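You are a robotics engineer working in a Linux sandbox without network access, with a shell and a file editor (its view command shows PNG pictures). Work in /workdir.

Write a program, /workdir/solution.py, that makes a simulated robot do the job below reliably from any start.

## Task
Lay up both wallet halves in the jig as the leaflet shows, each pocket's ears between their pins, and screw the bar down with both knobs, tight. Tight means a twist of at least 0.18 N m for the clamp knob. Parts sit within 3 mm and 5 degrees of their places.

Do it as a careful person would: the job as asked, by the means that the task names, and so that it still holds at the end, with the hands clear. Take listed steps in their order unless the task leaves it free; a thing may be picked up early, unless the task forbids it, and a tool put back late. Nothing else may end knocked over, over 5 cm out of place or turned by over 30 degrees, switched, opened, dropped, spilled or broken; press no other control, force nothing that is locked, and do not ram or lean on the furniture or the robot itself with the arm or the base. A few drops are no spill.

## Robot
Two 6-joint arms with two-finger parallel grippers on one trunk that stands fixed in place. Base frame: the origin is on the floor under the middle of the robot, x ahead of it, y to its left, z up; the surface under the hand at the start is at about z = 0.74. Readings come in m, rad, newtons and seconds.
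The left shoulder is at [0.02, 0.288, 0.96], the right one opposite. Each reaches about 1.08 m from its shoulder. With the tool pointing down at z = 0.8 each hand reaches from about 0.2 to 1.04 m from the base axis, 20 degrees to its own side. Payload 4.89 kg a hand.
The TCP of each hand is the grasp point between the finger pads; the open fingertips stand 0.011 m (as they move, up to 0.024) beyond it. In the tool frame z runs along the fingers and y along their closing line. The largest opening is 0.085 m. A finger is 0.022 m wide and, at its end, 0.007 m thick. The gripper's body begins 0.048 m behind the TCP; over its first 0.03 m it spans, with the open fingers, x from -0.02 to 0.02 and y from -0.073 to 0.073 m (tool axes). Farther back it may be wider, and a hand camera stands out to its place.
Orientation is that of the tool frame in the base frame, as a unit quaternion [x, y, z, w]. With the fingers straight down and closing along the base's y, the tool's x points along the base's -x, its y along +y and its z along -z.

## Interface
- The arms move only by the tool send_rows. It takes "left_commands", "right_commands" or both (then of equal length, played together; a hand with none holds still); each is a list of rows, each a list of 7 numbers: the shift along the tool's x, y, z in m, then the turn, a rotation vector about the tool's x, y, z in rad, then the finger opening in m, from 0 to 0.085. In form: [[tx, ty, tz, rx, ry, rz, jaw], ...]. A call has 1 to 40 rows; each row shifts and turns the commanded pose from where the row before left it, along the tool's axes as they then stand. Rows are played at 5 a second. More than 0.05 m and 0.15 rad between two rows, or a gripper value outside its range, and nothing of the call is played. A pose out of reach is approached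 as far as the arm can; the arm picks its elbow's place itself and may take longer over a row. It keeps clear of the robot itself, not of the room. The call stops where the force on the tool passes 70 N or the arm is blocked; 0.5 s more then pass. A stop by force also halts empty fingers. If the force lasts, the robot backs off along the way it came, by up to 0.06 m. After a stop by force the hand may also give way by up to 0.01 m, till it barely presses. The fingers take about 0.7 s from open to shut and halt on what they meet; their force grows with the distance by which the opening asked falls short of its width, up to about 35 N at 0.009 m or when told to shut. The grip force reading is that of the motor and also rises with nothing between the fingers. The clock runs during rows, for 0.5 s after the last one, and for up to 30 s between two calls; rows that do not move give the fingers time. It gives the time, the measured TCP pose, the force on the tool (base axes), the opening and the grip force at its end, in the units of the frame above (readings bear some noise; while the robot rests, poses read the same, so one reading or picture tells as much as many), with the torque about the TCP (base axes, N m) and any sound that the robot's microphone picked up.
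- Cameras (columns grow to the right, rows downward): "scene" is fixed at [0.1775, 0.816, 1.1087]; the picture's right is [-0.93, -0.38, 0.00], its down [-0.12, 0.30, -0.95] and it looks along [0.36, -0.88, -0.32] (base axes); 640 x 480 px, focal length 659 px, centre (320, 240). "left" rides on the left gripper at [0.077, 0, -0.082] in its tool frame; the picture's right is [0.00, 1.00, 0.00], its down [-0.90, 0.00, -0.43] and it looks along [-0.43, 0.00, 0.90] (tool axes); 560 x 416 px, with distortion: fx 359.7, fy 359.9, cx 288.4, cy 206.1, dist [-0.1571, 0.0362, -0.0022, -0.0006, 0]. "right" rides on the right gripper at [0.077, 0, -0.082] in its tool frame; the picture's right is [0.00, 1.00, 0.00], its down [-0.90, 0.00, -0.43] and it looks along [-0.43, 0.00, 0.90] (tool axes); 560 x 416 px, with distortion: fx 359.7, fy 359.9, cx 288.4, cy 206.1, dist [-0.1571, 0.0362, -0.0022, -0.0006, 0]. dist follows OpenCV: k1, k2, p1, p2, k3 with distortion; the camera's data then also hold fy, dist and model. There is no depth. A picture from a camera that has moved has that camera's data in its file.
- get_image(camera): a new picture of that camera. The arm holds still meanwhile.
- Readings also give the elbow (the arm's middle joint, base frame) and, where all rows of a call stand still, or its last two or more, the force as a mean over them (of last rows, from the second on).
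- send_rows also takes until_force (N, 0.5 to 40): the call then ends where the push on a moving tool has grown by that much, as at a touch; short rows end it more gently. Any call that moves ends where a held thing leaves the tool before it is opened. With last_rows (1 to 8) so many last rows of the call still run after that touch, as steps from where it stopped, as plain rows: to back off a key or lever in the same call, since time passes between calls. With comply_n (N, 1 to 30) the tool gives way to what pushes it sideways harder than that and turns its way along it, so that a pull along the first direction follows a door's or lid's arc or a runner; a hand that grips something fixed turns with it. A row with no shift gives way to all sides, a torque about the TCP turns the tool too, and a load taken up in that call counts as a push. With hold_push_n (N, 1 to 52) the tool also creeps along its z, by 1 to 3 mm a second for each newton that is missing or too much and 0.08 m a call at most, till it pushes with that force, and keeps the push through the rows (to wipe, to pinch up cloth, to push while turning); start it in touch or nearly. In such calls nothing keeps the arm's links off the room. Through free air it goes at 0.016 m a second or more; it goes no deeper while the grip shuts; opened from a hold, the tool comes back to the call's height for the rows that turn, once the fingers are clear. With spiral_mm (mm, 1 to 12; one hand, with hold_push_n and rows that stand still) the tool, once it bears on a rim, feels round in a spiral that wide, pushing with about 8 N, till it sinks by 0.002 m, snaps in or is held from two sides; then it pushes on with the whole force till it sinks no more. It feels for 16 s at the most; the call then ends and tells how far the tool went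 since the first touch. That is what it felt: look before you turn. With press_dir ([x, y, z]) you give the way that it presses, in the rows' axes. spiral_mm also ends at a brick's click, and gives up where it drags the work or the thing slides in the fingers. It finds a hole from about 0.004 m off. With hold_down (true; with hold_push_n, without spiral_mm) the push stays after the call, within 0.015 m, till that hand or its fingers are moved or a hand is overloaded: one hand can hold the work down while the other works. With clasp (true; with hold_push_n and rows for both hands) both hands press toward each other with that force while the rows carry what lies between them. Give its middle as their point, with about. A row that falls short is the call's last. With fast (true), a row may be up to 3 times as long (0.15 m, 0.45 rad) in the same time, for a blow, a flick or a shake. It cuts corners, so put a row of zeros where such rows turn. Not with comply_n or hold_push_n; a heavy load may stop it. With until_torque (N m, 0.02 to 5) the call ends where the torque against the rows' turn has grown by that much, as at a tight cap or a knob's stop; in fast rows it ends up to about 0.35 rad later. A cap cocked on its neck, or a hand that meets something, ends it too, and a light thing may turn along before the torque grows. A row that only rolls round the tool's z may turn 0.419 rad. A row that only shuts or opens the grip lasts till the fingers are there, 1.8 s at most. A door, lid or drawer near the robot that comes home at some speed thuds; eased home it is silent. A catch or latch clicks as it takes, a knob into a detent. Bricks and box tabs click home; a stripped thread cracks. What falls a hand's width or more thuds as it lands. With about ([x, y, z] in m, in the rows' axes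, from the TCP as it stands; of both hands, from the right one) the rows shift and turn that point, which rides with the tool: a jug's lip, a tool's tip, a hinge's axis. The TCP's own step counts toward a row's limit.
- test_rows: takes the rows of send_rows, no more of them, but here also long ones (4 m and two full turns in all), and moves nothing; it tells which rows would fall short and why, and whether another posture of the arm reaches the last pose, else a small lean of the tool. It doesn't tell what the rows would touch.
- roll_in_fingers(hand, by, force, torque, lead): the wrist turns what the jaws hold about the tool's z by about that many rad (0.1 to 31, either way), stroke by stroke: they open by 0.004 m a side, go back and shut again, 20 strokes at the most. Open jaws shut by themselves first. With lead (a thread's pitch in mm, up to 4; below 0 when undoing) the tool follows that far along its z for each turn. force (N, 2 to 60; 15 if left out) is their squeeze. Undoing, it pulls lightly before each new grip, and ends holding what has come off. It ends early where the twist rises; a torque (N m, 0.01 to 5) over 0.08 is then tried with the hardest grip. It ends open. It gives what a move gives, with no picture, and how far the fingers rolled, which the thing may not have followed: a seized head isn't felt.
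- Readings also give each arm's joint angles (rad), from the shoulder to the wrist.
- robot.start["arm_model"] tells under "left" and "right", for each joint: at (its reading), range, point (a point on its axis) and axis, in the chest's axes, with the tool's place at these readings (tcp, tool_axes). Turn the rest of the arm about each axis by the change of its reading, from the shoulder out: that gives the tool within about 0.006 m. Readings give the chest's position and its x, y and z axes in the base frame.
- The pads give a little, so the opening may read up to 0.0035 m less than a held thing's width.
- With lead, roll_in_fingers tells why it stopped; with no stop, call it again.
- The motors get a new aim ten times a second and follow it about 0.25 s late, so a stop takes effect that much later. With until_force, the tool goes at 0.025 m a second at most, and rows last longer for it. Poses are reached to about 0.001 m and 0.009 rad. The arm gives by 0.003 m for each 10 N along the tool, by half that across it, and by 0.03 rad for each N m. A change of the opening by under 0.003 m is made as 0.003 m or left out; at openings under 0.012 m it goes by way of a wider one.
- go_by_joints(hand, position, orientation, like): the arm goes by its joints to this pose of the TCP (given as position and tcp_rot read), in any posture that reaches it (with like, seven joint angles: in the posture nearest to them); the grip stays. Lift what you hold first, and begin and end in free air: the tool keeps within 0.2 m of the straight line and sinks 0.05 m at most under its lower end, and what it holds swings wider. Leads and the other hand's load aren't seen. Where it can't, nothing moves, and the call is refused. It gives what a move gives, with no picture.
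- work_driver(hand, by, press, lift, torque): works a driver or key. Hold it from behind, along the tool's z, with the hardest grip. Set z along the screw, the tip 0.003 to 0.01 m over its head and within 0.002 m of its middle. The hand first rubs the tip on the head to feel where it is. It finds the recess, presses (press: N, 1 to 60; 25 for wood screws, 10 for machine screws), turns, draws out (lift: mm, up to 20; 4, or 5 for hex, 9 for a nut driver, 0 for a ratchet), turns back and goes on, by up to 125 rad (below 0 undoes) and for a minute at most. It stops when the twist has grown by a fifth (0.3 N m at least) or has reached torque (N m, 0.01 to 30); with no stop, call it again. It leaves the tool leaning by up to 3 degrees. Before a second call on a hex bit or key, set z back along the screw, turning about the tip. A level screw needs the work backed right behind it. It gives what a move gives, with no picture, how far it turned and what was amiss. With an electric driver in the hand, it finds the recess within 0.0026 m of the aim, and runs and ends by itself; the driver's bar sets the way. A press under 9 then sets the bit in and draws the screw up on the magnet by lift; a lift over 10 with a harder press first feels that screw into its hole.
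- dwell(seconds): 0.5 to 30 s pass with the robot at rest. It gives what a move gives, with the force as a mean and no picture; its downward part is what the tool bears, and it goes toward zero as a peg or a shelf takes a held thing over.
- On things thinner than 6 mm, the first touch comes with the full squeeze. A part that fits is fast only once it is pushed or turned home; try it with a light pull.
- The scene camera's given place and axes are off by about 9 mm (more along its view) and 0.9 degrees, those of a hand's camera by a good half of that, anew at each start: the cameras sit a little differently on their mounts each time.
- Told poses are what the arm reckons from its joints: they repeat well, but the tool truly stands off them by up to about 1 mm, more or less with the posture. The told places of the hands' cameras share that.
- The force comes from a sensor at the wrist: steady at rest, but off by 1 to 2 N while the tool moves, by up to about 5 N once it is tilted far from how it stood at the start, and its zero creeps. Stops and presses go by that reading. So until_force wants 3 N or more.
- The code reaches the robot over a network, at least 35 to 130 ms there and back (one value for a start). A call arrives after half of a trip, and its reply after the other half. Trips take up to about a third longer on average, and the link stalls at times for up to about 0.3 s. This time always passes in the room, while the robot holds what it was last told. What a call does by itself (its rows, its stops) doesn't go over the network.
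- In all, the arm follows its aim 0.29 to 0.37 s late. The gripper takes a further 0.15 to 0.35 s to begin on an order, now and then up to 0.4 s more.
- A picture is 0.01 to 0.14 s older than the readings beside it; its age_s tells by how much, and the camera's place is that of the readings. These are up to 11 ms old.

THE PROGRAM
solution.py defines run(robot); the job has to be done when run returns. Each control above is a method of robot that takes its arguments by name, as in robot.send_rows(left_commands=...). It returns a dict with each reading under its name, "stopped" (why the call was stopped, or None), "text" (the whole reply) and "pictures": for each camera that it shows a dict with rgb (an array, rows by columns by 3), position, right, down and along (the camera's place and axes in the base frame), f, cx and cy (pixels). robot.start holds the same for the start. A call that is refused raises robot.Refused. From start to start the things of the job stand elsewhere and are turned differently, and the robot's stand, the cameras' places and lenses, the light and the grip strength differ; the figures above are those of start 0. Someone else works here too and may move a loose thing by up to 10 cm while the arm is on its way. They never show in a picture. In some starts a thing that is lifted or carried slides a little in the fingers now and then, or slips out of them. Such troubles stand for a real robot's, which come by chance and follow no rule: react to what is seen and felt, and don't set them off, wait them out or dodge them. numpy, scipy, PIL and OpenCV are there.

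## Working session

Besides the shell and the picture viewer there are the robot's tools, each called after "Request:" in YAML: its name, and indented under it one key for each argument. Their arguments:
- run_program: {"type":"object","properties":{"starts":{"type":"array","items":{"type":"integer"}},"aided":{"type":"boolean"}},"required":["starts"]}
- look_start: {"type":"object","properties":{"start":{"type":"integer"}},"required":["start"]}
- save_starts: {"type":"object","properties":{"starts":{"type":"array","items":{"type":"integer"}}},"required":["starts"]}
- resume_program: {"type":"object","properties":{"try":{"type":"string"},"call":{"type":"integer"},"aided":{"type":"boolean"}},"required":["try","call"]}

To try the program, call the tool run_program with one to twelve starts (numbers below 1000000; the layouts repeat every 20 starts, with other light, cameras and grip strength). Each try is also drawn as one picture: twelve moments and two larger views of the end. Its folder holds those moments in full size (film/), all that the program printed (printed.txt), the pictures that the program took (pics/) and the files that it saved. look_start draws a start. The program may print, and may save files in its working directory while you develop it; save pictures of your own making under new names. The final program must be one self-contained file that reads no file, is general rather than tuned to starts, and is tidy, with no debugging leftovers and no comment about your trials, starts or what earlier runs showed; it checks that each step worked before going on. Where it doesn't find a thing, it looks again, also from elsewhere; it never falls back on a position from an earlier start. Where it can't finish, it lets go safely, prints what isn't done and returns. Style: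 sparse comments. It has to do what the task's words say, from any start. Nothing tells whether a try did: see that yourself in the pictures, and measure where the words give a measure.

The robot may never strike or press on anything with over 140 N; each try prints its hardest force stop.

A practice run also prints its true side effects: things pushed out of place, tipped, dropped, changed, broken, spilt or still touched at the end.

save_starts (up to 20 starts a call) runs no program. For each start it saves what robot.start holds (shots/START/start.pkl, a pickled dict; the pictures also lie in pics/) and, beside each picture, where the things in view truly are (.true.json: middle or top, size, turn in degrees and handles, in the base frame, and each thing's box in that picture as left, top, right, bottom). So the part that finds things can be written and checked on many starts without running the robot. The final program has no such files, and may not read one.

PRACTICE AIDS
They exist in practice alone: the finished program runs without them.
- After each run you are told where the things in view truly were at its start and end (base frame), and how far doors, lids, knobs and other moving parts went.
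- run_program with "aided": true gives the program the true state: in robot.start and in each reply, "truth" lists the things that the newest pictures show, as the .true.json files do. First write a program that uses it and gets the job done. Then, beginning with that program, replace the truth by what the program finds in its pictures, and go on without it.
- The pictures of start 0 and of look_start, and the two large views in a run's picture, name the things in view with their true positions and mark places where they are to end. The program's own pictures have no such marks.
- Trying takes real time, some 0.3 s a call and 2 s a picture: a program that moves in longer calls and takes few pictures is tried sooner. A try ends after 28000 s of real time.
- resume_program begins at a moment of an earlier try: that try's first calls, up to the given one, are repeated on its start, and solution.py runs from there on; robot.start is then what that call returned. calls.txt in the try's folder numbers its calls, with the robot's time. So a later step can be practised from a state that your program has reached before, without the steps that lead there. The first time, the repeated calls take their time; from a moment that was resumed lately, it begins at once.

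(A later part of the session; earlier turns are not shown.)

```bash
cd /workdir && ls dev dev/src runs | head -80 && cat dev/build.sh && cat dev/src/1_core.py
```

```text
dev:
all_left.png
all_right.png
all_scene.png
ba.py
bot.txt
build.sh
chk.py
col.py
fix12.npy
fix12.pkl
geo.py
lay.py
lib.py
m.png
m2.png
mont.py
o1.py
o2.py
src
t1.py
t2.py
t3.py
t4.py
t5.py

dev/src:
1_core.py
2_models.py
3_arm.py
4_job.py
9_debug.py

runs:
002_start1
003_start1
004_start12
005_start12
006_start12
007_start12
008_start12
009_start12
010_start12
011_start20
011_start21
011_start22
011_start23
011_start24
011_start25
011_start26
011_start27
011_start28
011_start29
011_start30
011_start31
012_start32
#!/bin/bash
# build.sh [final]
cd /workdir/dev
if [ "$1" = final ]; then cat src/[1-4]_*.py > ../solution.py; else cat src/[1-4]_*.py src/9_debug.py $1 > ../solution.py; fi
python -m pyflakes ../solution.py 2>/dev/null | grep -v redefinition; python -c "import ast;ast.parse(open('/workdir/solution.py').read())"; wc -l ../solution.py
"""Lay up both wallet halves in the jig and screw the clamp bar down.

Things are described by their edges, in millimetres: x runs toward the ears,
y to the left, z up from the underside. Poses are 4 x 4 matrices in metres.
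"""
from collections import namedtuple
from dataclasses import dataclass

import cv2
import numpy as np
from numpy.linalg import inv, norm
from scipy.ndimage import gaussian_filter1d
from scipy.spatial.transform import Rotation

MM = 0.001
TABLE = 0.74
BOARD = TABLE + 9 * MM
RISER = TABLE + 18 * MM


class Trouble(Exception):
    """A step went wrong."""


# Poses

def frame(x=0.0, y=0.0, z=0.0, yaw=0.0, pitch=0.0):
    pose = np.eye(4)
    pose[:3, :3] = Rotation.from_euler('ZY', [yaw, pitch]).as_matrix()
    pose[:3, 3] = x, y, z
    return pose


def twist(vector):
    pose = np.eye(4)
    pose[:3, :3] = Rotation.from_rotvec(vector[3:]).as_matrix()
    pose[:3, 3] = vector[:3]
    return pose


def difference(a, b):
    """Shift and turn from pose a to pose b, in a's axes."""
    step = inv(a) @ b
    return np.r_[step[:3, 3], Rotation.from_matrix(step[:3, :3]).as_rotvec()]


def placed(pose, points):
    return points @ pose[:3, :3].T + pose[:3, 3]


def raised(pose, height):
    return frame(z=height) @ pose


def heading(pose):
    return np.arctan2(pose[1, 0], pose[0, 0])


def lean(pose):
    return np.arccos(min(1.0, abs(pose[2, 2])))


def wrap(angle, period=2 * np.pi):
    return (angle + period / 2) % period - period / 2


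def unit(vectors):
    return vectors / (norm(vectors, axis=-1, keepdims=True) + 1e-12)


# A hand's pose is that of its TCP, with z up the fingers and x away from the camera.
TOOL = frame(pitch=np.pi)
MOUNT = TOOL @ frame(76.8 * MM, 0, -81.4 * MM, pitch=-np.radians(25.5)) @ frame(yaw=np.pi / 2)


# Shapes

class Rim:
    """Silhouette of an upright prism, counterclockwise. Going outward, the colour falls along `tint`."""

    def __init__(self, outline, low, high, tint, spacing=3.0, near=True, closed=True):
        corners = np.array([*outline, outline[0]] if closed else outline, float)
        points, tangents = [], []
        for a, b in zip(corners, corners[1:]):
            count = max(1, round(norm(b - a) / spacing))
            points += [a + (b - a) * (i + 0.5) / count for i in range(count)]
            tangents += [unit(b - a)] * count
        self.points = np.array(points) * MM
        self.tangents = np.c_[tangents, np.zeros(len(points))]
        self.normals = np.cross(self.tangents, [0, 0, 1])
        self.sides = np.rint(np.arctan2(self.normals[:, 1], self.normals[:, 0]) * 2 / np.pi + 0.01) % 4
        if np.ptp(corners, axis=0).max() < 27:
            self.sides[:] = 0
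        self.low, self.high, self.tint, self.near = low * MM, high * MM, tint, near

    def edges(self, eye):
        facing = ((eye[:2] - self.points) * self.normals[:, :2]).sum(1) > 0
        points = np.c_[self.points, np.where(facing, self.low, self.high)]
        return [column[~facing | self.near] for column in (points, self.tangents, self.normals, self.sides)]


class Posts:
    """Both flanks of upright round posts, at the given heights."""

    def __init__(self, places, radius, heights, tint):
        self.axes = np.array([(*place, z) for place in places for z in heights]) * MM
        self.radius, self.tint = radius * MM, tint

    def edges(self, eye):
        flank = unit(np.cross(eye - self.axes, [0, 0, 1]))
        normals = np.r_[flank, -flank]
        points = np.r_[self.axes, self.axes] + normals * self.radius
        return [points, np.tile([0.0, 0.0, 1.0], (len(points), 1)), normals, np.zeros(len(points))]


def oblong(x0, x1, y0, y1):
    return [(x0, y0), (x1, y0), (x1, y1), (x0, y1)]


def circle(x, y, radius, count=16):
    angles = np.arange(count) * 2 * np.pi / count
    return np.c_[x + radius * np.cos(angles), y + radius * np.sin(angles)]


def mirrored(half):
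    """A closed outline from its right half, given from back to front."""
    return half + [(x, -y) for x, y in reversed(half) if y]


def box(x0, x1, y0, y1, z0, z1):
    return np.array([[x0, y0, z0], [x1, y1, z1]]) * MM


@dataclass(eq=False)
class Shape:
    name: str
    features: list
    solids: list
    patches: list
    period: float = 2 * np.pi

    def edges(self, eye):
        """Points, tangents, outward normals, side numbers and tints of the edges seen from `eye`."""
        rows = []
        for i, feature in enumerate(self.features):
            points, tangents, normals, sides = feature.edges(eye)
            rows.append((points, tangents, normals, sides + 4 * i, np.tile(feature.tint, (len(points), 1))))
        return [np.concatenate(column) for column in zip(*rows)]

    def blocks(self, pose):
        return [(pose, solid) for solid in self.solids]


# Pictures

def fingertip(gap):
    """How far the fingertips stand beyond the TCP at this opening."""
    return np.sqrt(0.0575 ** 2 - (gap / 2 - 0.0057) ** 2) - 0.033


def gripper_blocks(hand, gap):
    y, z = gap / 2 / MM, -fingertip(gap) / MM
    solids = [box(-30, 30, -78, 78, 44, 70)]
    for sign in (1, -1):
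        solids += [box(-12.5, 12.5, sign * (y - 1), sign * (y + 10), z - 1, z + 42),
                   box(-14, 14, sign * (y + 4), sign * (y + 20), z + 22, 50),
                   box(-20, 20, sign * (y + 4), sign * 76, z + 40, 50)]
    return [(hand, solid) for solid in solids]


Trace = namedtuple('Trace', 'points sides pixels across strength')


class View:
    """A hand camera's picture. `fix` leads from the camera's told pose to its true one."""

    def __init__(self, picture, fix, gap, balance=1.0):
        left, _, right = np.linalg.svd(np.array([picture[k] for k in ('right', 'down', 'along')]).T)
        self.told = frame(*picture['position'])
        self.told[:3, :3] = left @ right
        self.pose = self.told @ fix
        self.hand = self.told @ inv(MOUNT)
        self.blocks = gripper_blocks(self.hand, gap)
        self.image = np.float32(picture['rgb'] * balance)
        self.focal = np.array([picture['f'], picture.get('fy', picture['f'])])
        self.centre = np.array([picture['cx'], picture['cy']])
        self.lens = picture.get('dist', np.zeros(5))

    def project(self, points, pose=None):
        q = placed(inv(self.pose if pose is None else pose), points)
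        depth = np.maximum(q[..., 2], 1e-3)
        x, y = q[..., 0] / depth, q[..., 1] / depth
        k1, k2, p1, p2, k3 = self.lens
        r = x * x + y * y
        gain = 1 + r * (k1 + r * (k2 + r * k3))
        bent = np.stack([x * gain + 2 * p1 * x * y + p2 * (r + 2 * x * x),
                         y * gain + 2 * p2 * x * y + p1 * (r + 2 * y * y)], -1)
        return np.clip(bent * self.focal + self.centre, -1e4, 1e4)

    def sees(self, points, blocks=(), border=4):
        pixels = self.project(points)
        seen = ((pixels > border) & (pixels < np.array(self.image.shape[1::-1]) - 1 - border)).all(-1)
        for pose, solid in [*self.blocks, *blocks]:
            back = inv(pose)
            eye = placed(back, self.pose[:3, 3])
            shares = (solid - eye) / (placed(back, points) - eye + 1e-12)[..., None, :]
            enter, leave = shares.min(-2).max(-1), shares.max(-2).min(-1)
            seen &= (enter > leave) | (enter > 1) | (leave < 0)
        return seen

    def sample(self, pixels):
        grid = pixels.reshape(len(pixels), -1, 2).astype(np.float32)
        colours = cv2.remap(self.image, grid, None, cv2.INTER_LINEAR, borderMode=cv2.BORDER_REPLICATE)
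        return colours.reshape(*pixels.shape[:-1], 3)

    def trace(self, shape, pose, blocks, reach):
        """Look for each visible edge point of the shape within `reach` pixels of where it should be."""
        columns = shape.edges(placed(inv(pose), self.pose[:3, 3]))
        seen = self.sees(placed(pose, columns[0]), blocks)
        points, tangents, normals, sides, tints = (column[seen] for column in columns)
        if not len(points):
            return Trace(points, sides, points[:, :2], points[:, :2], sides)
        pixels = self.project(placed(pose, points))
        along = unit(self.project(placed(pose, points + 0.1 * MM * tangents)) - pixels)
        across = along[:, ::-1] * [1, -1]
        outward = self.project(placed(pose, points + 0.1 * MM * normals)) - pixels
        across *= np.sign((outward * across).sum(1, keepdims=True))

        steps = np.arange(-reach - 2, reach + 2.1, 0.5)
        line = pixels[:, None] + across[:, None] * steps[:, None]
        profile = sum(self.sample(line + along[:, None] * k) for k in (-1.5, 0, 1.5)) / 3
        slope = -2 * gaussian_filter1d(profile, 1.6, axis=1, order=1, mode='nearest')
        signed = (slope * tints[:, None]).sum(2)
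        response = np.where(tints.any(1, keepdims=True), signed, norm(slope, axis=2) / 2.5)
        rows = np.arange(len(points))
        best = (response * np.exp(-0.7 * (steps / reach) ** 2) * (abs(steps) <= reach)).argmax(1)
        # The tint picks the edge; the whole change of colour there gives its exact place.
        change = (slope * unit(slope[rows, best])[:, None]).sum(2)
        peak = np.where(abs(np.arange(len(steps)) - best[:, None]) <= 2, change, -np.inf).argmax(1)
        before, at, after = (change[rows, peak + k] for k in (-1, 0, 1))
        offset = steps[peak] + 0.25 * (before - after) / np.minimum(before - 2 * at + after, -1e-6)
        strength = np.where((at >= before) & (at >= after), response[rows, best], 0)
        return Trace(points, sides, pixels + across * np.clip(offset, -20, 20)[:, None], across, strength)


# quality is the share of edge points found, averaged over the shape's sides.
Fit = namedtuple('Fit', 'pose fix quality matched')

FLAT = np.array([30, 30, 0.02, 0.1, 0.1, 500]) * MM
NEARLY_FLAT = np.array([30, 30, 0.7, 3, 3, 500]) * MM
LOOSE = np.array([30, 30, 10, 100, 100, 500]) * MM
GRIPPED = np.array([10, 2, 10, 20, 300, 100]) * MM
MOUNTING = np.array([6, 6, 6, 12, 12, 12]) * MM
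FIXED = np.full(6, 1e-6)


def fit(views, shape, guess, spread=FLAT, blocks=(), reaches=(9, 6, 4, 3, 3), fix_spread=FIXED):
    """Move the shape, and the camera's mount if free, until the edges lie on the pictures'."""
    prior = np.r_[spread, fix_spread] ** -2
    free = np.flatnonzero(prior < 1e11)
    cameras = [view.pose for view in views]
    state = np.zeros(12)

    def misses(state, traces):
        pose, fix = guess @ twist(state[:6]), twist(state[6:])
        return np.concatenate([((view.project(placed(pose, t.points), camera @ fix) - t.pixels) * t.across).sum(1)
                               for view, camera, t in zip(views, cameras, traces)])

    for reach in reaches:
        traces = [view.trace(shape, guess @ twist(state[:6]), blocks, reach) for view in views]
        strength = np.concatenate([trace.strength for trace in traces])
        trust = np.clip((strength - 1) / 2, 0, 1)
        for _ in range(4):
            miss = misses(state, traces)
            slopes = np.array([misses(state + 1e-6 * np.eye(12)[i], traces) - miss for i in free]) / 1e-6
            weighted = slopes * trust / (1 + (miss / (0.33 * reach)) ** 2) ** 2
            state[free] -= np.linalg.solve(weighted @ slopes.T + np.diag(prior[free]),
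                                           weighted @ miss + prior[free] * state[free])
        for view, camera in zip(views, cameras):
            view.pose = camera @ twist(state[6:])
    matched = (abs(misses(state, traces)) < 1.2) & (strength > 1)
    sides = np.concatenate([trace.sides for trace in traces])
    shares = [matched[sides == side].mean() for side in set(sides) if (sides == side).sum() >= 5]
    return Fit(guess @ twist(state[:6]), twist(state[6:]), np.mean(shares or [0]), matched.sum())


def has_colours(view, shape, pose, blocks=()):
    """Whether the shape's patches, as far as they show, have their brightness, redness and yellowness."""
    shown = 0
    for points, limits in shape.patches:
        points = placed(pose, np.array(points) * MM)
        points = points[view.sees(points, blocks)]
        if len(points):
            shown += 1
            red, green, blue = np.log(np.median(view.sample(view.project(points)), 0) + 8)
            colour = np.exp((red + green + blue) / 3) - 8, red - green, green - blue
            if not all(low <= value <= high for value, (low, high) in zip(colour, limits)):
                return False
    return shown > 0


def edge_field(view, grid, height):
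    """Edge directions, as doubled angles, in the picture laid flat on a level plane."""
    points = np.dstack([grid, np.full(grid.shape[:2], height)])
    flat = cv2.GaussianBlur(np.sqrt(view.sample(view.project(points))), (0, 0), 0.7)
    slope = np.gradient(flat, axis=0) + 1j * np.gradient(flat, axis=1)
    doubled = (slope ** 2).sum(2)
    doubled *= cv2.erode(view.sees(points).astype(np.uint8), np.ones((5, 5))) / (abs(doubled) + 0.15)
    return cv2.GaussianBlur(np.dstack([doubled.real, doubled.imag]).astype(np.float32), (0, 0), 0.8)


def candidates(view, shape, floor, count):
    """The poses on a level floor at which the shape's outline best meets the picture's edges."""
    rims = [feature for feature in shape.features if isinstance(feature, Rim)]
    radius = max(norm(rim.points, axis=1).max() for rim in rims)
    cell = np.clip(radius / 32, 1.3 * MM, 3 * MM)
    eye, along = view.pose[:3, 3], view.pose[:3, 2]
    middle = eye + along * (floor - eye[2]) / along[2]
    axis = np.arange(-1, 1, cell / (eye[2] - floor)) * (eye[2] - floor)
    grid = np.stack(np.meshgrid(axis, axis, indexing='ij'), -1) + middle[:2]
    margin = int(radius / cell) + 2
    fields = {height: np.pad(edge_field(view, grid, floor + height), [(margin, margin)] * 2 + [(0, 0)])
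              for height in {round(rim.high, 2): rim.high for rim in rims}.values()}

    yaws = np.linspace(0, shape.period, int(shape.period * radius / cell / 2) + 1, endpoint=False)
    scores = np.zeros((len(yaws), *grid.shape[:2]), np.float32)
    for score, yaw in zip(scores, yaws):
        turn = frame(yaw=yaw)[:2, :2]
        for height, edges in fields.items():
            template = np.zeros((2 * margin + 1, 2 * margin + 1, 2), np.float32)
            for rim in rims:
                if round(rim.high, 2) == round(height, 2):
                    cells = np.rint(rim.points @ turn.T / cell).astype(int) + margin
                    doubled = (rim.normals[:, :2] @ turn.T @ [1, 1j]) ** 2
                    template[cells[:, 0], cells[:, 1]] = np.c_[doubled.real, doubled.imag]
            score += cv2.matchTemplate(edges, template, cv2.TM_CCORR)

    poses = []
    for _ in range(count):
        k, i, j = np.unravel_index(scores.argmax(), scores.shape)
        poses.append(frame(*grid[i, j], floor, yaws[k]))
        close = norm(grid - grid[i, j], axis=2) < 12 * MM
        scores[(abs(wrap(yaws - yaws[k], shape.period)) < 0.5)[:, None, None] & close] = -np.inf
    return poses


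def search(view, shape, floor, spread, least, count=10):
    """All sightings of the shape in the picture, the best first."""
    whole = len(shape.edges(np.array([0, 0, 1.0]))[0])
    fits = [fit([view], shape, pose, spread) for pose in candidates(view, shape, floor, count)]
    fits = [found for found in fits if found.matched > 0.6 * least * whole and found.quality > least
            and has_colours(view, shape, found.pose)]
    return sorted(fits, key=lambda found: -found.quality)
```

```bash
cd /workdir && cat dev/src/2_models.py dev/src/3_arm.py
```

```text
# The things

def tint(red, green, blue, faintest):
    """Weights of the colour channels, scaled by the faintest change per pixel that counts as an edge."""
    return unit(np.array([red, green, blue], float)) / faintest


ANY = np.zeros(3)
LEATHER = 1.6
BED_Y, BED_TOP = 56, 27
STUD_X, STUD_Y, STUD_TOP, SPACER_TOP = -22, 110, 60, 35
STUDS = [(STUD_X, STUD_Y), (STUD_X, -STUD_Y)]
PINS = [(x, bed + y) for bed in (BED_Y, -BED_Y) for x in (-57.9, 0.5, 14.5, 28.5, 42.5, 56.5)
        for y in (31.75, -31.75)]

JIG = Shape('jig', [
    *(Rim(oblong(-65.5, 69.5, y - 29.4, y + 29.4), 17, BED_TOP, tint(0, 0, 1, 3), 4) for y in (BED_Y, -BED_Y)),
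    Rim(oblong(-89.85, 89.85, -134.7, 134.7), 0, 16.4, tint(1, -1, 0, 1), 4, near=False),
    Rim(oblong(-86, -75.6, -45.1, 45.1), 17, 17, tint(1, 1, 1, 6)),
    *(Rim(circle(x, y, 10.1, 24), 17, SPACER_TOP, tint(-1, 0, 2, 1.5), near=False) for x, y in STUDS),
    Posts(PINS, 1.25, (31, 34.5), tint(0, 1, -1, 1.5)),
], [box(-65, 69, y - 29, y + 29, 17, 26.5) for y in (BED_Y, -BED_Y)]
    + [box(x - 3, x + 3, y - 3, y + 3, 17, STUD_TOP) for x, y in STUDS],
    [([(x, 0, 17) for x in (-65, -45, 10, 30, 50, 70)], ((20, 125), (0.0, 0.4), (0.0, 0.4)))])

GREY = (-0.2, 0.26), (-0.2, 0.22)
ON_TOP = [(x, y, LEATHER) for x in (-24, 12, 22) for y in (-17, 17)]
BAND = [(-43, -20.5), (-29, -22.25), (-29, 22.25), (-43, 20.5)]
SKIVED = mirrored([(-29, -22.25), (33, -30), (33, -37.5), (43, -37.5), (43, -30), (41.7, -18), (41, 0)])
TOOLED = mirrored([(-39, -30), (29, -30), (29, -37.5), (39, -37.5), (39, -30), (38.3, -20), (36, -10), (32, 0)])
STAR = circle(0, 0, 1, 10) * np.tile([[13], [5.3]], (5, 1)) - [5, 0]
GEAR = [r * np.array([np.cos(a), np.sin(a)]) for notch in range(0, 360, 45)
        for a, r in zip(np.radians([-13.5, -8, 0, 8, 13.5]) + np.radians(notch), (15, 13.45, 12.8, 13.45, 15))]

LINING = Shape('lining', [Rim(oblong(-68, 68, -30, 30), 0, LEATHER, tint(-1, -1, -1, 3))],
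               [box(-69, 69, -31, 31, 0, LEATHER)], [(ON_TOP, ((5, 70), *GREY))], np.pi)
TAN = Shape('tan pocket', [Rim(SKIVED, LEATHER, LEATHER, tint(1, -1.2, 0, 1), closed=False),
                           Rim(BAND, LEATHER, LEATHER, tint(1, 0.3, -1.3, 1))],
            [box(-44, 44, -31, 31, 0, LEATHER), box(32, 44, -38.5, 38.5, 0, LEATHER)],
            [(ON_TOP, ((20, 115), (0.39, 0.9), (0.15, 0.95)))])
NATURAL = Shape('natural pocket', [Rim(SKIVED, 0, LEATHER, tint(1, 0, 0, 2), closed=False), Rim(BAND, 0, LEATHER, tint(1, 1, 1, 2.5))],
                TAN.solids, [(ON_TOP, ((70, 230), (0.1, 0.39), (0.1, 0.5)))])
RED = Shape('red pocket', [Rim(TOOLED, 0, LEATHER, tint(1, -2, 0, 1.5)), Rim(STAR, LEATHER, LEATHER, tint(-1, 0, 0, 3), 4)],
            [box(-40, 40, -31, 31, 0, LEATHER), box(28, 40, -38.5, 38.5, 0, LEATHER)],
            [(ON_TOP, ((15, 125), (0.4, 1.6), (-0.2, 0.35)))])
BAR = Shape('clamp bar', [Rim(oblong(-123, 123, -12, 12), 0.4, 15.6, ANY, 4),
                          *(Rim(circle(x, 0, 3.5, 24)[::-1], 16, 16, tint(1, 1, 1, 8), near=False) for x in (STUD_Y, -STUD_Y))],
            [box(-124, 124, -13, 13, 0, 16)],
            [([(x, 0, 16) for x in range(-95, 96, 10)], ((55, 220), (0.1, 0.5), (0.1, 0.6)))], np.pi)
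KNOB = Shape('knob', [Rim(GEAR, 0, 16, tint(-1, -1, -1, 3)), Rim(circle(0, 0, 3.2)[::-1], 16, 16, tint(0, 0, 1, 2))],
             [box(-16, 16, -16, 16, 0, 16)], [([(x, y, 16) for x, y in circle(0, 0, 8, 8)], ((5, 125), *GREY))],
             np.pi / 4)


@dataclass(eq=False)
class Part:
    """A shape with the way to handle it. Lengths are in millimetres."""
    shape: Shape
    rest: float     # the height it lies on at first, in metres
    width: float    # between the fingers
    grip_x: float   # where the fingers take it
    tips: float     # height of the fingertips over its underside
    entry: float    # its underside clears the pins or studs at this height in the jig
    lowest: float   # the fingertips go no deeper into the jig than this

    @property
    def grip(self):
        return frame(self.grip_x * MM, 0, self.tips * MM + fingertip(self.width * MM))


LINING_PART = Part(LINING, RISER, 60, -22, -4, 44, BED_TOP + 1)
TAN_PART = Part(TAN, RISER, 75, 34, -5, 44, 19)
NATURAL_PART = Part(NATURAL, RISER, 75, 34, -5, 44, 19)
RED_PART = Part(RED, RISER, 75, 30, -5, 44, 19)
BAR_PART = Part(BAR, BOARD, 24, -42, 3, 64, SPACER_TOP + 1)
KNOB_PART = Part(KNOB, BOARD, 28, 0, 3, 64, SPACER_TOP + 17)

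# The leaflet's layers, bottom first, each with the x of its middle in the jig.
LAYERS = [(LINING_PART, 2), (TAN_PART, 11.5), (NATURAL_PART, -2.5), (TAN_PART, -16.5), (RED_PART, -26.5)]


# The arms

OPEN = 0.085


class Arm:
    def __init__(self, robot, name):
        self.robot, self.name = robot, name
        self.side = 1 if name == 'left' else -1
        self.reply = robot.start
        self.pose = self.measured()
        self.jaw = OPEN
        self.fix, self.balance = np.eye(4), 1.0

    def read(self, what):
        return np.array(self.reply[f'{self.name}_{what}'])

    def measured(self):
        tool = frame(*self.read('position'))
        tool[:3, :3] = Rotation.from_quat(self.read('tcp_rot')).as_matrix()
        return tool @ inv(TOOL)

    def unwound(self, pose):
        """The pose's yaw, counted the way that the wrist can turn there, and its remaining tilt."""
        bearing = np.arctan2(pose[1, 3] - 0.288 * self.side, pose[0, 3] - 0.02)
        yaw = bearing + wrap(heading(pose) - bearing)
        return np.r_[yaw, Rotation.from_matrix((frame(yaw=-yaw) @ pose)[:3, :3]).as_rotvec()]

    def send(self, steps, **options):
        rows = [[*map(float, step), float(self.jaw)] for step in steps]
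        for first in range(0, len(rows), 40):
            self.reply = self.robot.send_rows(**{f'{self.name}_commands': rows[first:first + 40]}, **options)
            if self.reply['stopped']:
                break

    def move(self, target, step=0.04, touch=None):
        """Go straight to the target, or only till a push of `touch` newtons. Tell whether it got there."""
        start, end = (np.r_[pose[:3, 3], self.unwound(pose)] for pose in (self.pose, target))
        count = max(norm((end - start)[:3]) / step, abs(end - start)[3:].sum() / min(0.13, 5 * step), 1)
        if touch:
            shares = np.linspace(0, 1, int(np.ceil(count)) + 1)
        else:
            shares = (1 - np.cos(np.linspace(0, np.pi, int(np.ceil(count * np.pi / 2)) + 1))) / 2
        path = [frame(*at[:4]) @ twist(np.r_[0, 0, 0, at[4:]]) @ TOOL for at in start + np.outer(shares, end - start)]
        steps = [difference(a, b) for a, b in zip(path, path[1:])]
        self.send(steps + [np.zeros(6)], **({'until_force': touch} if touch else {}))
        miss = difference(target, self.measured())
        arrived = not self.reply['stopped'] and norm(miss[:3]) < 6 * MM and norm(miss[3:]) < 0.05
        self.pose = target if arrived else self.measured()
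        return arrived

    def go(self, target, step=0.04):
        if not self.move(target, step):
            raise Trouble(f'the {self.name} hand did not get there ({self.reply["stopped"] or "out of reach"})')

    def rise(self, height, step=0.02):
        if self.pose[2, 3] < height:
            self.move(raised(self.pose, height - self.pose[2, 3]), step)

    def grip(self, opening):
        self.jaw = np.clip(opening, 0, OPEN)
        self.send([np.zeros(6)])

    def holds(self, part):
        return abs(self.read('finger_gap') / MM - part.width - 0.5) < 3.5

    def look(self):
        picture = self.robot.get_image(camera=self.name)['pictures'][self.name]
        view = View(picture, self.fix, float(self.read('finger_gap')), self.balance)
        self.pose = view.hand
        return view
```

```bash
cd /workdir && cat dev/src/4_job.py dev/src/9_debug.py; cat dev/lib.py
```

```text
# The job

OVERVIEW = TABLE + 0.32
CARRY = TABLE + 0.1
JIG_LOOKOUTS = [(0.55, 0), (0.45, -0.1), (0.68, -0.1), (0.68, 0.15), (0.45, 0.15), (0.55, 0.35)]
PART_LOOKOUTS = [(-0.08, 0.32), (-0.02, 0.3), (-0.08, 0.14), (-0.16, 0.34), (-0.06, 0.46), (-0.02, 0.0)]


def upright(pose, height):
    return frame(pose[0, 3], pose[1, 3], height, heading(pose))


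def turned_toward(pose, shape, yaw):
    """Of the poses that look alike for this shape, the one that heads nearest to `yaw`."""
    return pose @ frame(yaw=shape.period * round(wrap(yaw - heading(pose)) / shape.period))


def best_fit(view, part, guess, spread, blocks=(), least=0.7):
    """Fit a part that may have swung about the line between the fingers; None if it is not there."""
    pivot = frame(part.grip_x * MM)
    fits = [fit([view], part.shape, guess, spread, blocks)]
    if fits[0].quality < 0.93:
        fits += [fit([view], part.shape, guess @ pivot @ frame(pitch=pitch) @ inv(pivot), spread, blocks)
                 for pitch in np.radians([4, -4, 9, -9, 15, -15, 22, -22, 30, -30])]
    found = max(fits, key=lambda found: found.quality + 0.03 * (found is fits[0]))
    return found.pose if found.quality > least and has_colours(view, part.shape, found.pose, blocks) else None


class Job:
    def __init__(self, robot):
        self.robot = robot
        self.arms = [Arm(robot, 'left'), Arm(robot, 'right')]
        self.jig = None
        self.laid = []
        self.taken = None

    # The jig

    def blocks(self):
        """What hides edges in the jig."""
        things = [(JIG, np.eye(4)), *self.laid]
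        return [block for shape, place in things for block in shape.blocks(self.jig @ place)]

    def find_jig(self, arm):
        near = [] if self.jig is None else [self.jig[:2, 3] - [0.08, 0]]
        for x, y in near + [(x, y * arm.side) for x, y in JIG_LOOKOUTS]:
            arm.rise(CARRY + 0.04)
            arm.move(frame(x, y, OVERVIEW))
            found = search(arm.look(), JIG, TABLE, LOOSE, 0.6)
            if found:
                self.jig = upright(found[0].pose, TABLE)
                return
        raise Trouble('the jig was not found')

    def calibrate(self, arm):
        """Find the camera's true mount and its white from views of the empty jig."""
        views = []
        for yaw, pitch, distance, y in [(0, 0.3, 0.27, 0), (-1.4, 0.15, 0.26, 0), (0, -0.2, 0.22, 0.04),
                                        (1.4, 0.15, 0.26, 0), (0, 0, 0.2, -0.04)]:
            hand = frame(yaw=yaw * arm.side, pitch=pitch)
            aim = self.jig[:3, 3] + [0, y * arm.side, BED_TOP * MM]
            arm.move(frame(*aim - placed(hand @ MOUNT, np.array([0, 0, distance]))) @ hand)
            views.append(arm.look())
        found = fit(views, JIG, self.jig, FLAT, self.blocks(), (24, 16, 10, 6, 4, 3, 3), MOUNTING)
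        if found.quality < 0.7:
            raise Trouble(f'the {arm.name} camera could not be calibrated on the jig')
        arm.fix, self.jig = found.fix, found.pose
        beds = placed(self.jig, np.array([(x, y, BED_TOP) for x in (-40, -20, 0) for y in (BED_Y, -BED_Y)]) * MM)
        white = np.median(views[0].sample(views[0].project(beds)), 0)
        arm.balance = white.mean() / white

    def track_jig(self, view, blocks=()):
        """The jig's pose as this very picture shows it; None if it is not where it was."""
        found = fit([view], JIG, self.jig, NEARLY_FLAT, [*self.blocks(), *blocks])
        if found.quality < 0.55 or found.matched < 30:
            return None
        self.jig = upright(found.pose, TABLE)
        return found.pose

    def park(self, arm):
        arm.rise(CARRY + 0.04)
        x, y = (0.6, 0) if self.jig is None else self.jig[:2, 3]
        arm.move(frame(x + PART_LOOKOUTS[0][0], y + PART_LOOKOUTS[0][1] * arm.side, OVERVIEW))

    def survey(self):
        self.park(self.arms[1])
        for arm in self.arms:
            for last in (False, True):
                try:
                    self.find_jig(arm)
                    self.calibrate(arm)
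                    break
                except Trouble:
                    if last:
                        raise
                    arm.fix = np.eye(4)
            self.park(arm)

    # Taking a part

    def find(self, arm, part):
        for x, y in PART_LOOKOUTS:
            arm.rise(CARRY + 0.04)
            arm.move(frame(self.jig[0, 3] + x, self.jig[1, 3] + y * arm.side, OVERVIEW))
            for found in search(arm.look(), part.shape, part.rest, LOOSE, 0.78):
                if all(norm((self.jig @ place - found.pose)[:2, 3]) > 8 * MM
                       for shape, place in self.laid if shape is part.shape):
                    return found.pose
        return None

    def look_closely(self, arm, part, guess):
        view = arm.look()
        pose = best_fit(view, part, guess, LOOSE)
        if pose is None:
            raise Trouble(f'the {part.shape.name} is not where it was')
        for floor in (part.rest, TABLE, BOARD):
            if abs(pose[2, 3] - floor) < 3.5 * MM and lean(pose) < 0.1:
                return fit([view], part.shape, upright(pose, floor), FLAT).pose
        return pose

    def take(self, arm, part, pose):
        """Grip the part and lift it. Return its pose in the hand."""
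        pose = turned_toward(pose, part.shape, -0.6 * arm.side if part is BAR_PART else 0)
        arm.jaw = min(OPEN, (part.width + 16) * MM)
        arm.go(raised(pose @ part.grip, 45 * MM))
        pose = self.look_closely(arm, part, pose)
        arm.go(raised(pose @ part.grip, 30 * MM), 0.01)
        for _ in range(3):
            if not arm.move(pose @ part.grip, 4 * MM, touch=6):
                raise Trouble(f'the fingers met something beside the {part.shape.name}')
            pose = self.look_closely(arm, part, pose)
            miss = difference(pose @ part.grip, arm.pose)
            if norm(miss[:3]) < 1.2 * MM and norm(miss[3:]) < 0.04:
                break
            if norm(miss[:3]) > 5 * MM or norm(miss[3:]) > 0.15:
                raise Trouble(f'the {part.shape.name} has moved')
        hold = inv(arm.pose) @ pose
        self.taken = arm, part, arm.pose
        arm.grip((part.width - 9) * MM)
        if arm.holds(part):
            arm.move(raised(arm.pose, CARRY - pose[2, 3]), 0.015)
        if not arm.holds(part):
            raise Trouble(f'the {part.shape.name} is not in the fingers')
        return hold

    def release(self, arm, part):
        arm.grip((part.width + 8) * MM)
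        self.taken = None

    def let_go(self):
        """Put back whatever is held where it was taken, and free the fingers."""
        if self.taken:
            arm, part, origin = self.taken
            if arm.holds(part) and norm((arm.pose - origin)[:3, 3]) > 3 * MM:
                above = raised(origin, CARRY - part.rest)
                arm.rise(above[2, 3])
                arm.move(above, 0.025)
                arm.move(raised(origin, 25 * MM), 0.015)
                arm.move(origin, 2 * MM, touch=4)
            self.release(arm, part)

    # Setting a part into the jig

    def align(self, arm, part, target, hold, tolerance):
        """Bring the held part to `target` in the jig, by pictures that show both. Return its hold."""
        jig = self.jig
        for _ in range(5):
            arm.move(jig @ target @ inv(hold), 0.025)
            if not arm.holds(part):
                raise Trouble(f'the {part.shape.name} slipped out')
            view = arm.look()
            pose = best_fit(view, part, arm.pose @ hold, GRIPPED, least=0.55)
            if pose is None:
                raise Trouble(f'the {part.shape.name} is not seen in the fingers')
            if part is KNOB_PART:
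                pose = pose @ frame(yaw=heading(arm.pose) - heading(pose))
            hold = inv(arm.pose) @ pose
            jig = self.track_jig(view, part.shape.blocks(pose))
            if jig is None:
                self.find_jig(arm)
                jig = self.jig
                continue
            miss = difference(jig @ target, pose)
            if norm(miss[:2]) + 0.06 * abs(miss[5]) < tolerance and norm(miss[3:5]) < 0.015 + 10 * tolerance:
                return hold, jig
        raise Trouble(f'the {part.shape.name} could not be lined up')

    def insert(self, arm, part, place, hold):
        """Carry the held part over its place, lower it in and let go."""
        high = raised(place, CARRY - TABLE - place[2, 3])
        entry = raised(place, part.entry * MM - place[2, 3])
        back = (self.jig @ high @ inv(hold))[0, 3] - arm.pose[0, 3]
        if back < -0.03:
            arm.move(frame(back) @ arm.pose, 0.025)
        hold, jig = self.align(arm, part, high, hold, 3 * MM)
        for x, y in [(0, 0), (0, 0), (0.8, 0), (-0.8, 0), (0, 0.8), (0, -0.8)]:
            shift = frame(x * MM, y * MM)
            hold, jig = self.align(arm, part, shift @ entry, hold, 0.45 * MM)
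            hand = jig @ shift @ place @ inv(hold)
            spare = hand[2, 3] - fingertip(part.width * MM) - jig[2, 3] - part.lowest * MM
            hand = raised(hand, max(0, -spare))
            arm.go(raised(hand, arm.pose[2, 3] - hand[2, 3]), 2 * MM)
            above = arm.pose
            goal = arm.measured()[2, 3] - (above - hand)[2, 3]
            arm.move(hand, 1.5 * MM, touch=6)
            if arm.measured()[2, 3] - goal < 2.2 * MM and arm.holds(part):
                return
            arm.move(raised(above, 2 * MM), 5 * MM)
        raise Trouble(f'the {part.shape.name} does not go down into its place')

    def inspect(self, arm, part, place):
        """Look at the part in the jig. Return its pose there, or None."""
        arm.rise(arm.pose[2, 3] + 45 * MM, 0.01)
        for height in (55, 80):
            arm.move(raised(upright(self.jig @ place @ part.grip, self.jig[2, 3] + place[2, 3]), height * MM + part.grip[2, 3]))
            view = arm.look()
            pose = best_fit(view, part, self.jig @ place, LOOSE, least=0.6)
            jig = self.track_jig(view, part.shape.blocks(self.jig @ place if pose is None else pose))
            if pose is not None and jig is not None:
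                return inv(jig) @ pose
        return None

    def install(self, arm, part, place):
        pose = None
        for attempts_left in reversed(range(6)):
            if pose is None:
                pose = self.find(arm, part)
            if pose is None:
                raise Trouble(f'no {part.shape.name} was found')
            try:
                hold = self.take(arm, part, pose)
                pose = None
                if part is KNOB_PART:
                    self.insert(arm, part, raised(place, 5.5 * MM), hold)
                    self.screw(arm)
                else:
                    self.insert(arm, part, place, hold)
                self.release(arm, part)
                lies = self.inspect(arm, part, place)
                if lies is not None:
                    miss = difference(place, lies)
                    if norm(miss[:2]) < 2.2 * MM and abs(miss[2]) < 2.5 * MM and lean(lies) < 0.06:
                        self.laid.append((part.shape, place))
                        self.park(arm)
                        return
                    pose = self.jig @ lies
                raise Trouble(f'the {part.shape.name} does not lie in its place')
            except Trouble:
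                if not attempts_left:
                    raise
                self.let_go()
                arm.rise(CARRY + 0.02)

    def screw(self, arm):
        for _ in range(5):
            arm.reply = self.robot.roll_in_fingers(hand=arm.name, by=15, force=15, torque=0.3, lead=1.0)
            arm.pose = arm.measured()
            if arm.reply['stopped']:
                break
        arm.reply = self.robot.roll_in_fingers(hand=arm.name, by=1, force=15, torque=0.33, lead=1.0)
        arm.pose = arm.measured()
        arm.jaw = float(arm.read('finger_gap'))

    def steps(self):
        """The leaflet's steps, as arm, part and place in the jig."""
        ahead = 1 if np.cos(heading(self.jig)) > -0.3 else -1
        for level, (part, x) in enumerate(LAYERS):
            for arm in self.arms:
                yield arm, part, frame(x * MM, ahead * arm.side * BED_Y * MM, (BED_TOP + level * LEATHER) * MM)
        arm = self.arms[1]
        bar = self.jig @ frame(STUD_X * MM, 0, SPACER_TOP * MM, np.pi / 2)
        yield arm, BAR_PART, inv(self.jig) @ turned_toward(bar, BAR, -0.6 * arm.side)
        for arm in self.arms:
            yield arm, KNOB_PART, frame(STUD_X * MM, ahead * arm.side * STUD_Y * MM, (SPACER_TOP + 16) * MM)


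def run(robot):
    job = Job(robot)
    try:
        job.survey()
        for step in job.steps():
            job.install(*step)
    except (Trouble, robot.Refused) as trouble:
        print(f'Not done: {trouble}')
        job.let_go()
    for arm in job.arms:
        job.park(arm)


# ---- development logging (not part of the final program) ----
import time as _time, sys as _sys
_L = {'truth': None, 'pic': 0, 'calls': 0, 't': 0}
def _show(T): return 'None' if T is None else f'({T[0,3]*1e3:.1f} {T[1,3]*1e3:.1f} {T[2,3]*1e3:.1f}|y{np.degrees(heading(T)):.2f} p{np.degrees(-np.arcsin(T[2,0])):.2f} r{np.degrees(np.arcsin(T[2,1])):.2f})'
def _log(*a): print(f'[{_L["calls"]} {_L["t"]:.0f}s]', *a, flush=True)
_NAMES = {'jig': 'wallet jig', 'lining': 'black lining', 'tan pocket': 'tan skived pocket', 'natural pocket': 'natural skived pocket', 'red pocket': 'red tooled pocket', 'clamp bar': 'clamp bar', 'knob': 'clamp knob'}
def _true(shape, pose):
    if not _L['truth'] or pose is None: return ''
    mid = placed(pose, np.array([0, 0, {'jig': 30, 'clamp bar': 8, 'knob': 8}.get(shape.name, .8) * MM]))
    c = [t for t in _L['truth'] if t['name'] == _NAMES[shape.name]]
    if not c: return ''
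    t = min(c, key=lambda t: norm(t['centre'] - mid))
    return f'  TRUE err {((mid - t["centre"]) * 1e3).round(1)} yaw {t["yaw"]} tilt {t["tilt"]}'
class _Robot:
    def __init__(s, r): s.r = r; s.start = r.start; s.Refused = r.Refused
    def __getattr__(s, n):
        def call(**k):
            o = getattr(s.r, n)(**k); _L['calls'] += 1; _L['truth'] = o.get('truth', _L['truth']); _L['t'] = o.get('t', _L['t'])
            ex = [l for l in o['text'].split('\n') if not l.startswith(('t:', 'left', 'right', 'chest'))]
            if n != 'get_image' and (o['stopped'] or ex):
                h = k.get('hand', 'left' if 'left_commands' in k else 'right'); _log('  ROBOT', n, ex, o[h + '_position'], o[h + '_force'], o[h + '_finger_gap'])
            return o
        return call
_tinit = Trouble.__init__
def _trouble(self, *a): _log('TROUBLE', *a); _tinit(self, *a)
Trouble.__init__ = _trouble
_fit = fit
def fit(*a, **k):
    f = _fit(*a, **k); _L.setdefault('fits', []).append(f); _L['fits'] = _L['fits'][-40:]; return f
def _q(pose):
    m = [f for f in _L['fits'] if f.pose is pose]
    return f'q{m[-1].quality:.2f}/{m[-1].matched}' if m else 'best q%.2f' % max(f.quality for f in _L['fits'][-11:])
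_best = best_fit
def best_fit(view, part, guess, *a, **k):
    p = _best(view, part, guess, *a, **k)
    _log('  fit', _sys._getframe(1).f_code.co_name, _show(p), _q(p), 'inhand', _show(None if p is None else inv(view.hand) @ p), _true(part.shape, p)); return p
def _wrap(name, after):
    old = getattr(Job, name)
    def new(self, *a, **k):
        r = old(self, *a, **k); after(self, r, *a); return r
    setattr(Job, name, new)
_wrap('calibrate', lambda s, r, arm: _log('calibrated', arm.name, (difference(np.eye(4), arm.fix) * 1e3).round(1), _show(s.jig), f'q{_L["fits"][-1].quality:.2f}', arm.balance.round(2), _true(JIG, s.jig)))
_wrap('find_jig', lambda s, r, arm: _log('jig', _show(s.jig), _true(JIG, s.jig)))
_wrap('find', lambda s, r, arm, part: _log('FIND', arm.name, part.shape.name, _show(r), _q(r), _true(part.shape, r)))
_wrap('track_jig', lambda s, r, *a: _log('  jig', _show(r), f'q{_L["fits"][-1].quality:.2f}/{_L["fits"][-1].matched}'))
_wrap('align', lambda s, r, arm, part, target, *a: _log('  aligned', (difference(r[1] @ target, arm.pose @ r[0]) * 1e3).round(2)))
_wrap('insert', lambda s, r, arm, *a: _log('  inserted', arm.read('position'), arm.read('force'), arm.read('finger_gap')))
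_wrap('inspect', lambda s, r, arm, part, place: _log('INSPECT', arm.name, part.shape.name, None if r is None else (difference(place, r) * 1e3).round(1)))
_run = run
def run(robot):
    np.set_printoptions(suppress=True, linewidth=200)
    _run(_Robot(robot))
    _log('END')
import glob,json,pickle,os,sys
_D=os.path.dirname(os.path.abspath(__file__))
for _f in sorted(glob.glob(_D+'/src/[0-8]_*.py')): exec(compile(open(_f).read(),_f,'exec'))
def loadpic(run,name):
    d=json.load(open(f'{_D}/../{run}/pics/{name}.json')); d['rgb']=cv2.imread(f'{_D}/../{run}/pics/{name}.png')[:,:,::-1].copy(); return d
def show(T): return f'({T[0,3]*1e3:.1f} {T[1,3]*1e3:.1f} {T[2,3]*1e3:.1f} | yaw {np.degrees(heading(T)):.2f} pitch {np.degrees(-np.arcsin(T[2,0])):.2f} roll {np.degrees(np.arcsin(T[2,1])):.2f})'
def overlay(view,items,scale=2,blocks=(),gain=1.3,mask=True):
    im=cv2.resize(np.clip(view.image*gain,0,255).astype(np.uint8),None,fx=scale,fy=scale,interpolation=cv2.INTER_CUBIC)
    for it in items:
        shape,pose=it[:2]; bl=it[2] if len(it)>2 else blocks
        pts,_,found,across,st=view.trace(shape,pose,bl,3)
        if not len(pts): continue
        px=view.project(placed(pose,pts)); miss=((px-found)*across).sum(1)
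        for p,m,s in zip(px,miss,st):
            c=(0,255,0) if abs(m)<1.2 and s>1 else (255,0,255) if s>1 else (0,128,255)
            cv2.circle(im,tuple((((p+.5)*scale-.5)*16).astype(int)),20,c,-1,cv2.LINE_AA,4)
    return im[::-1,::-1]
def ortho(view,pose,z,hu,hv,res,gain=1.3):
    U,V=np.meshgrid(np.arange(hu,-hu,-res),np.arange(hv,-hv,-res),indexing='ij')
    px=view.project(placed(pose,np.stack([U,V,np.full_like(U,z)],-1)*MM)).astype(np.float32)
    return np.clip(cv2.remap(view.image,px,None,cv2.INTER_CUBIC)*gain,0,255).astype(np.uint8)
def draw(im,pts,hu,hv,res,c=(0,255,255)):
    p=np.array(pts,float); q=np.c_[(hv-p[:,1])/res,(hu-p[:,0])/res]
    ov=im.copy(); cv2.polylines(ov,[(q*16).astype(np.int32)],True,c,1,cv2.LINE_AA,4); return cv2.addWeighted(im,.4,ov,.6,0)
def save(f,ims,cols=None):
    if isinstance(ims,list):
        cols=cols or len(ims); H=max(i.shape[0] for i in ims);W=max(i.shape[1] for i in ims)
        ims=[cv2.copyMakeBorder(np.ascontiguousarray(i),0,H-i.shape[0],0,W-i.shape[1],0) for i in ims]
        while len(ims)%cols: ims.append(np.zeros_like(ims[0]))
        ims=np.vstack([np.hstack(ims[i:i+cols]) for i in range(0,len(ims),cols)])
    cv2.imwrite(f,np.ascontiguousarray(ims[:,:,::-1]))
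```

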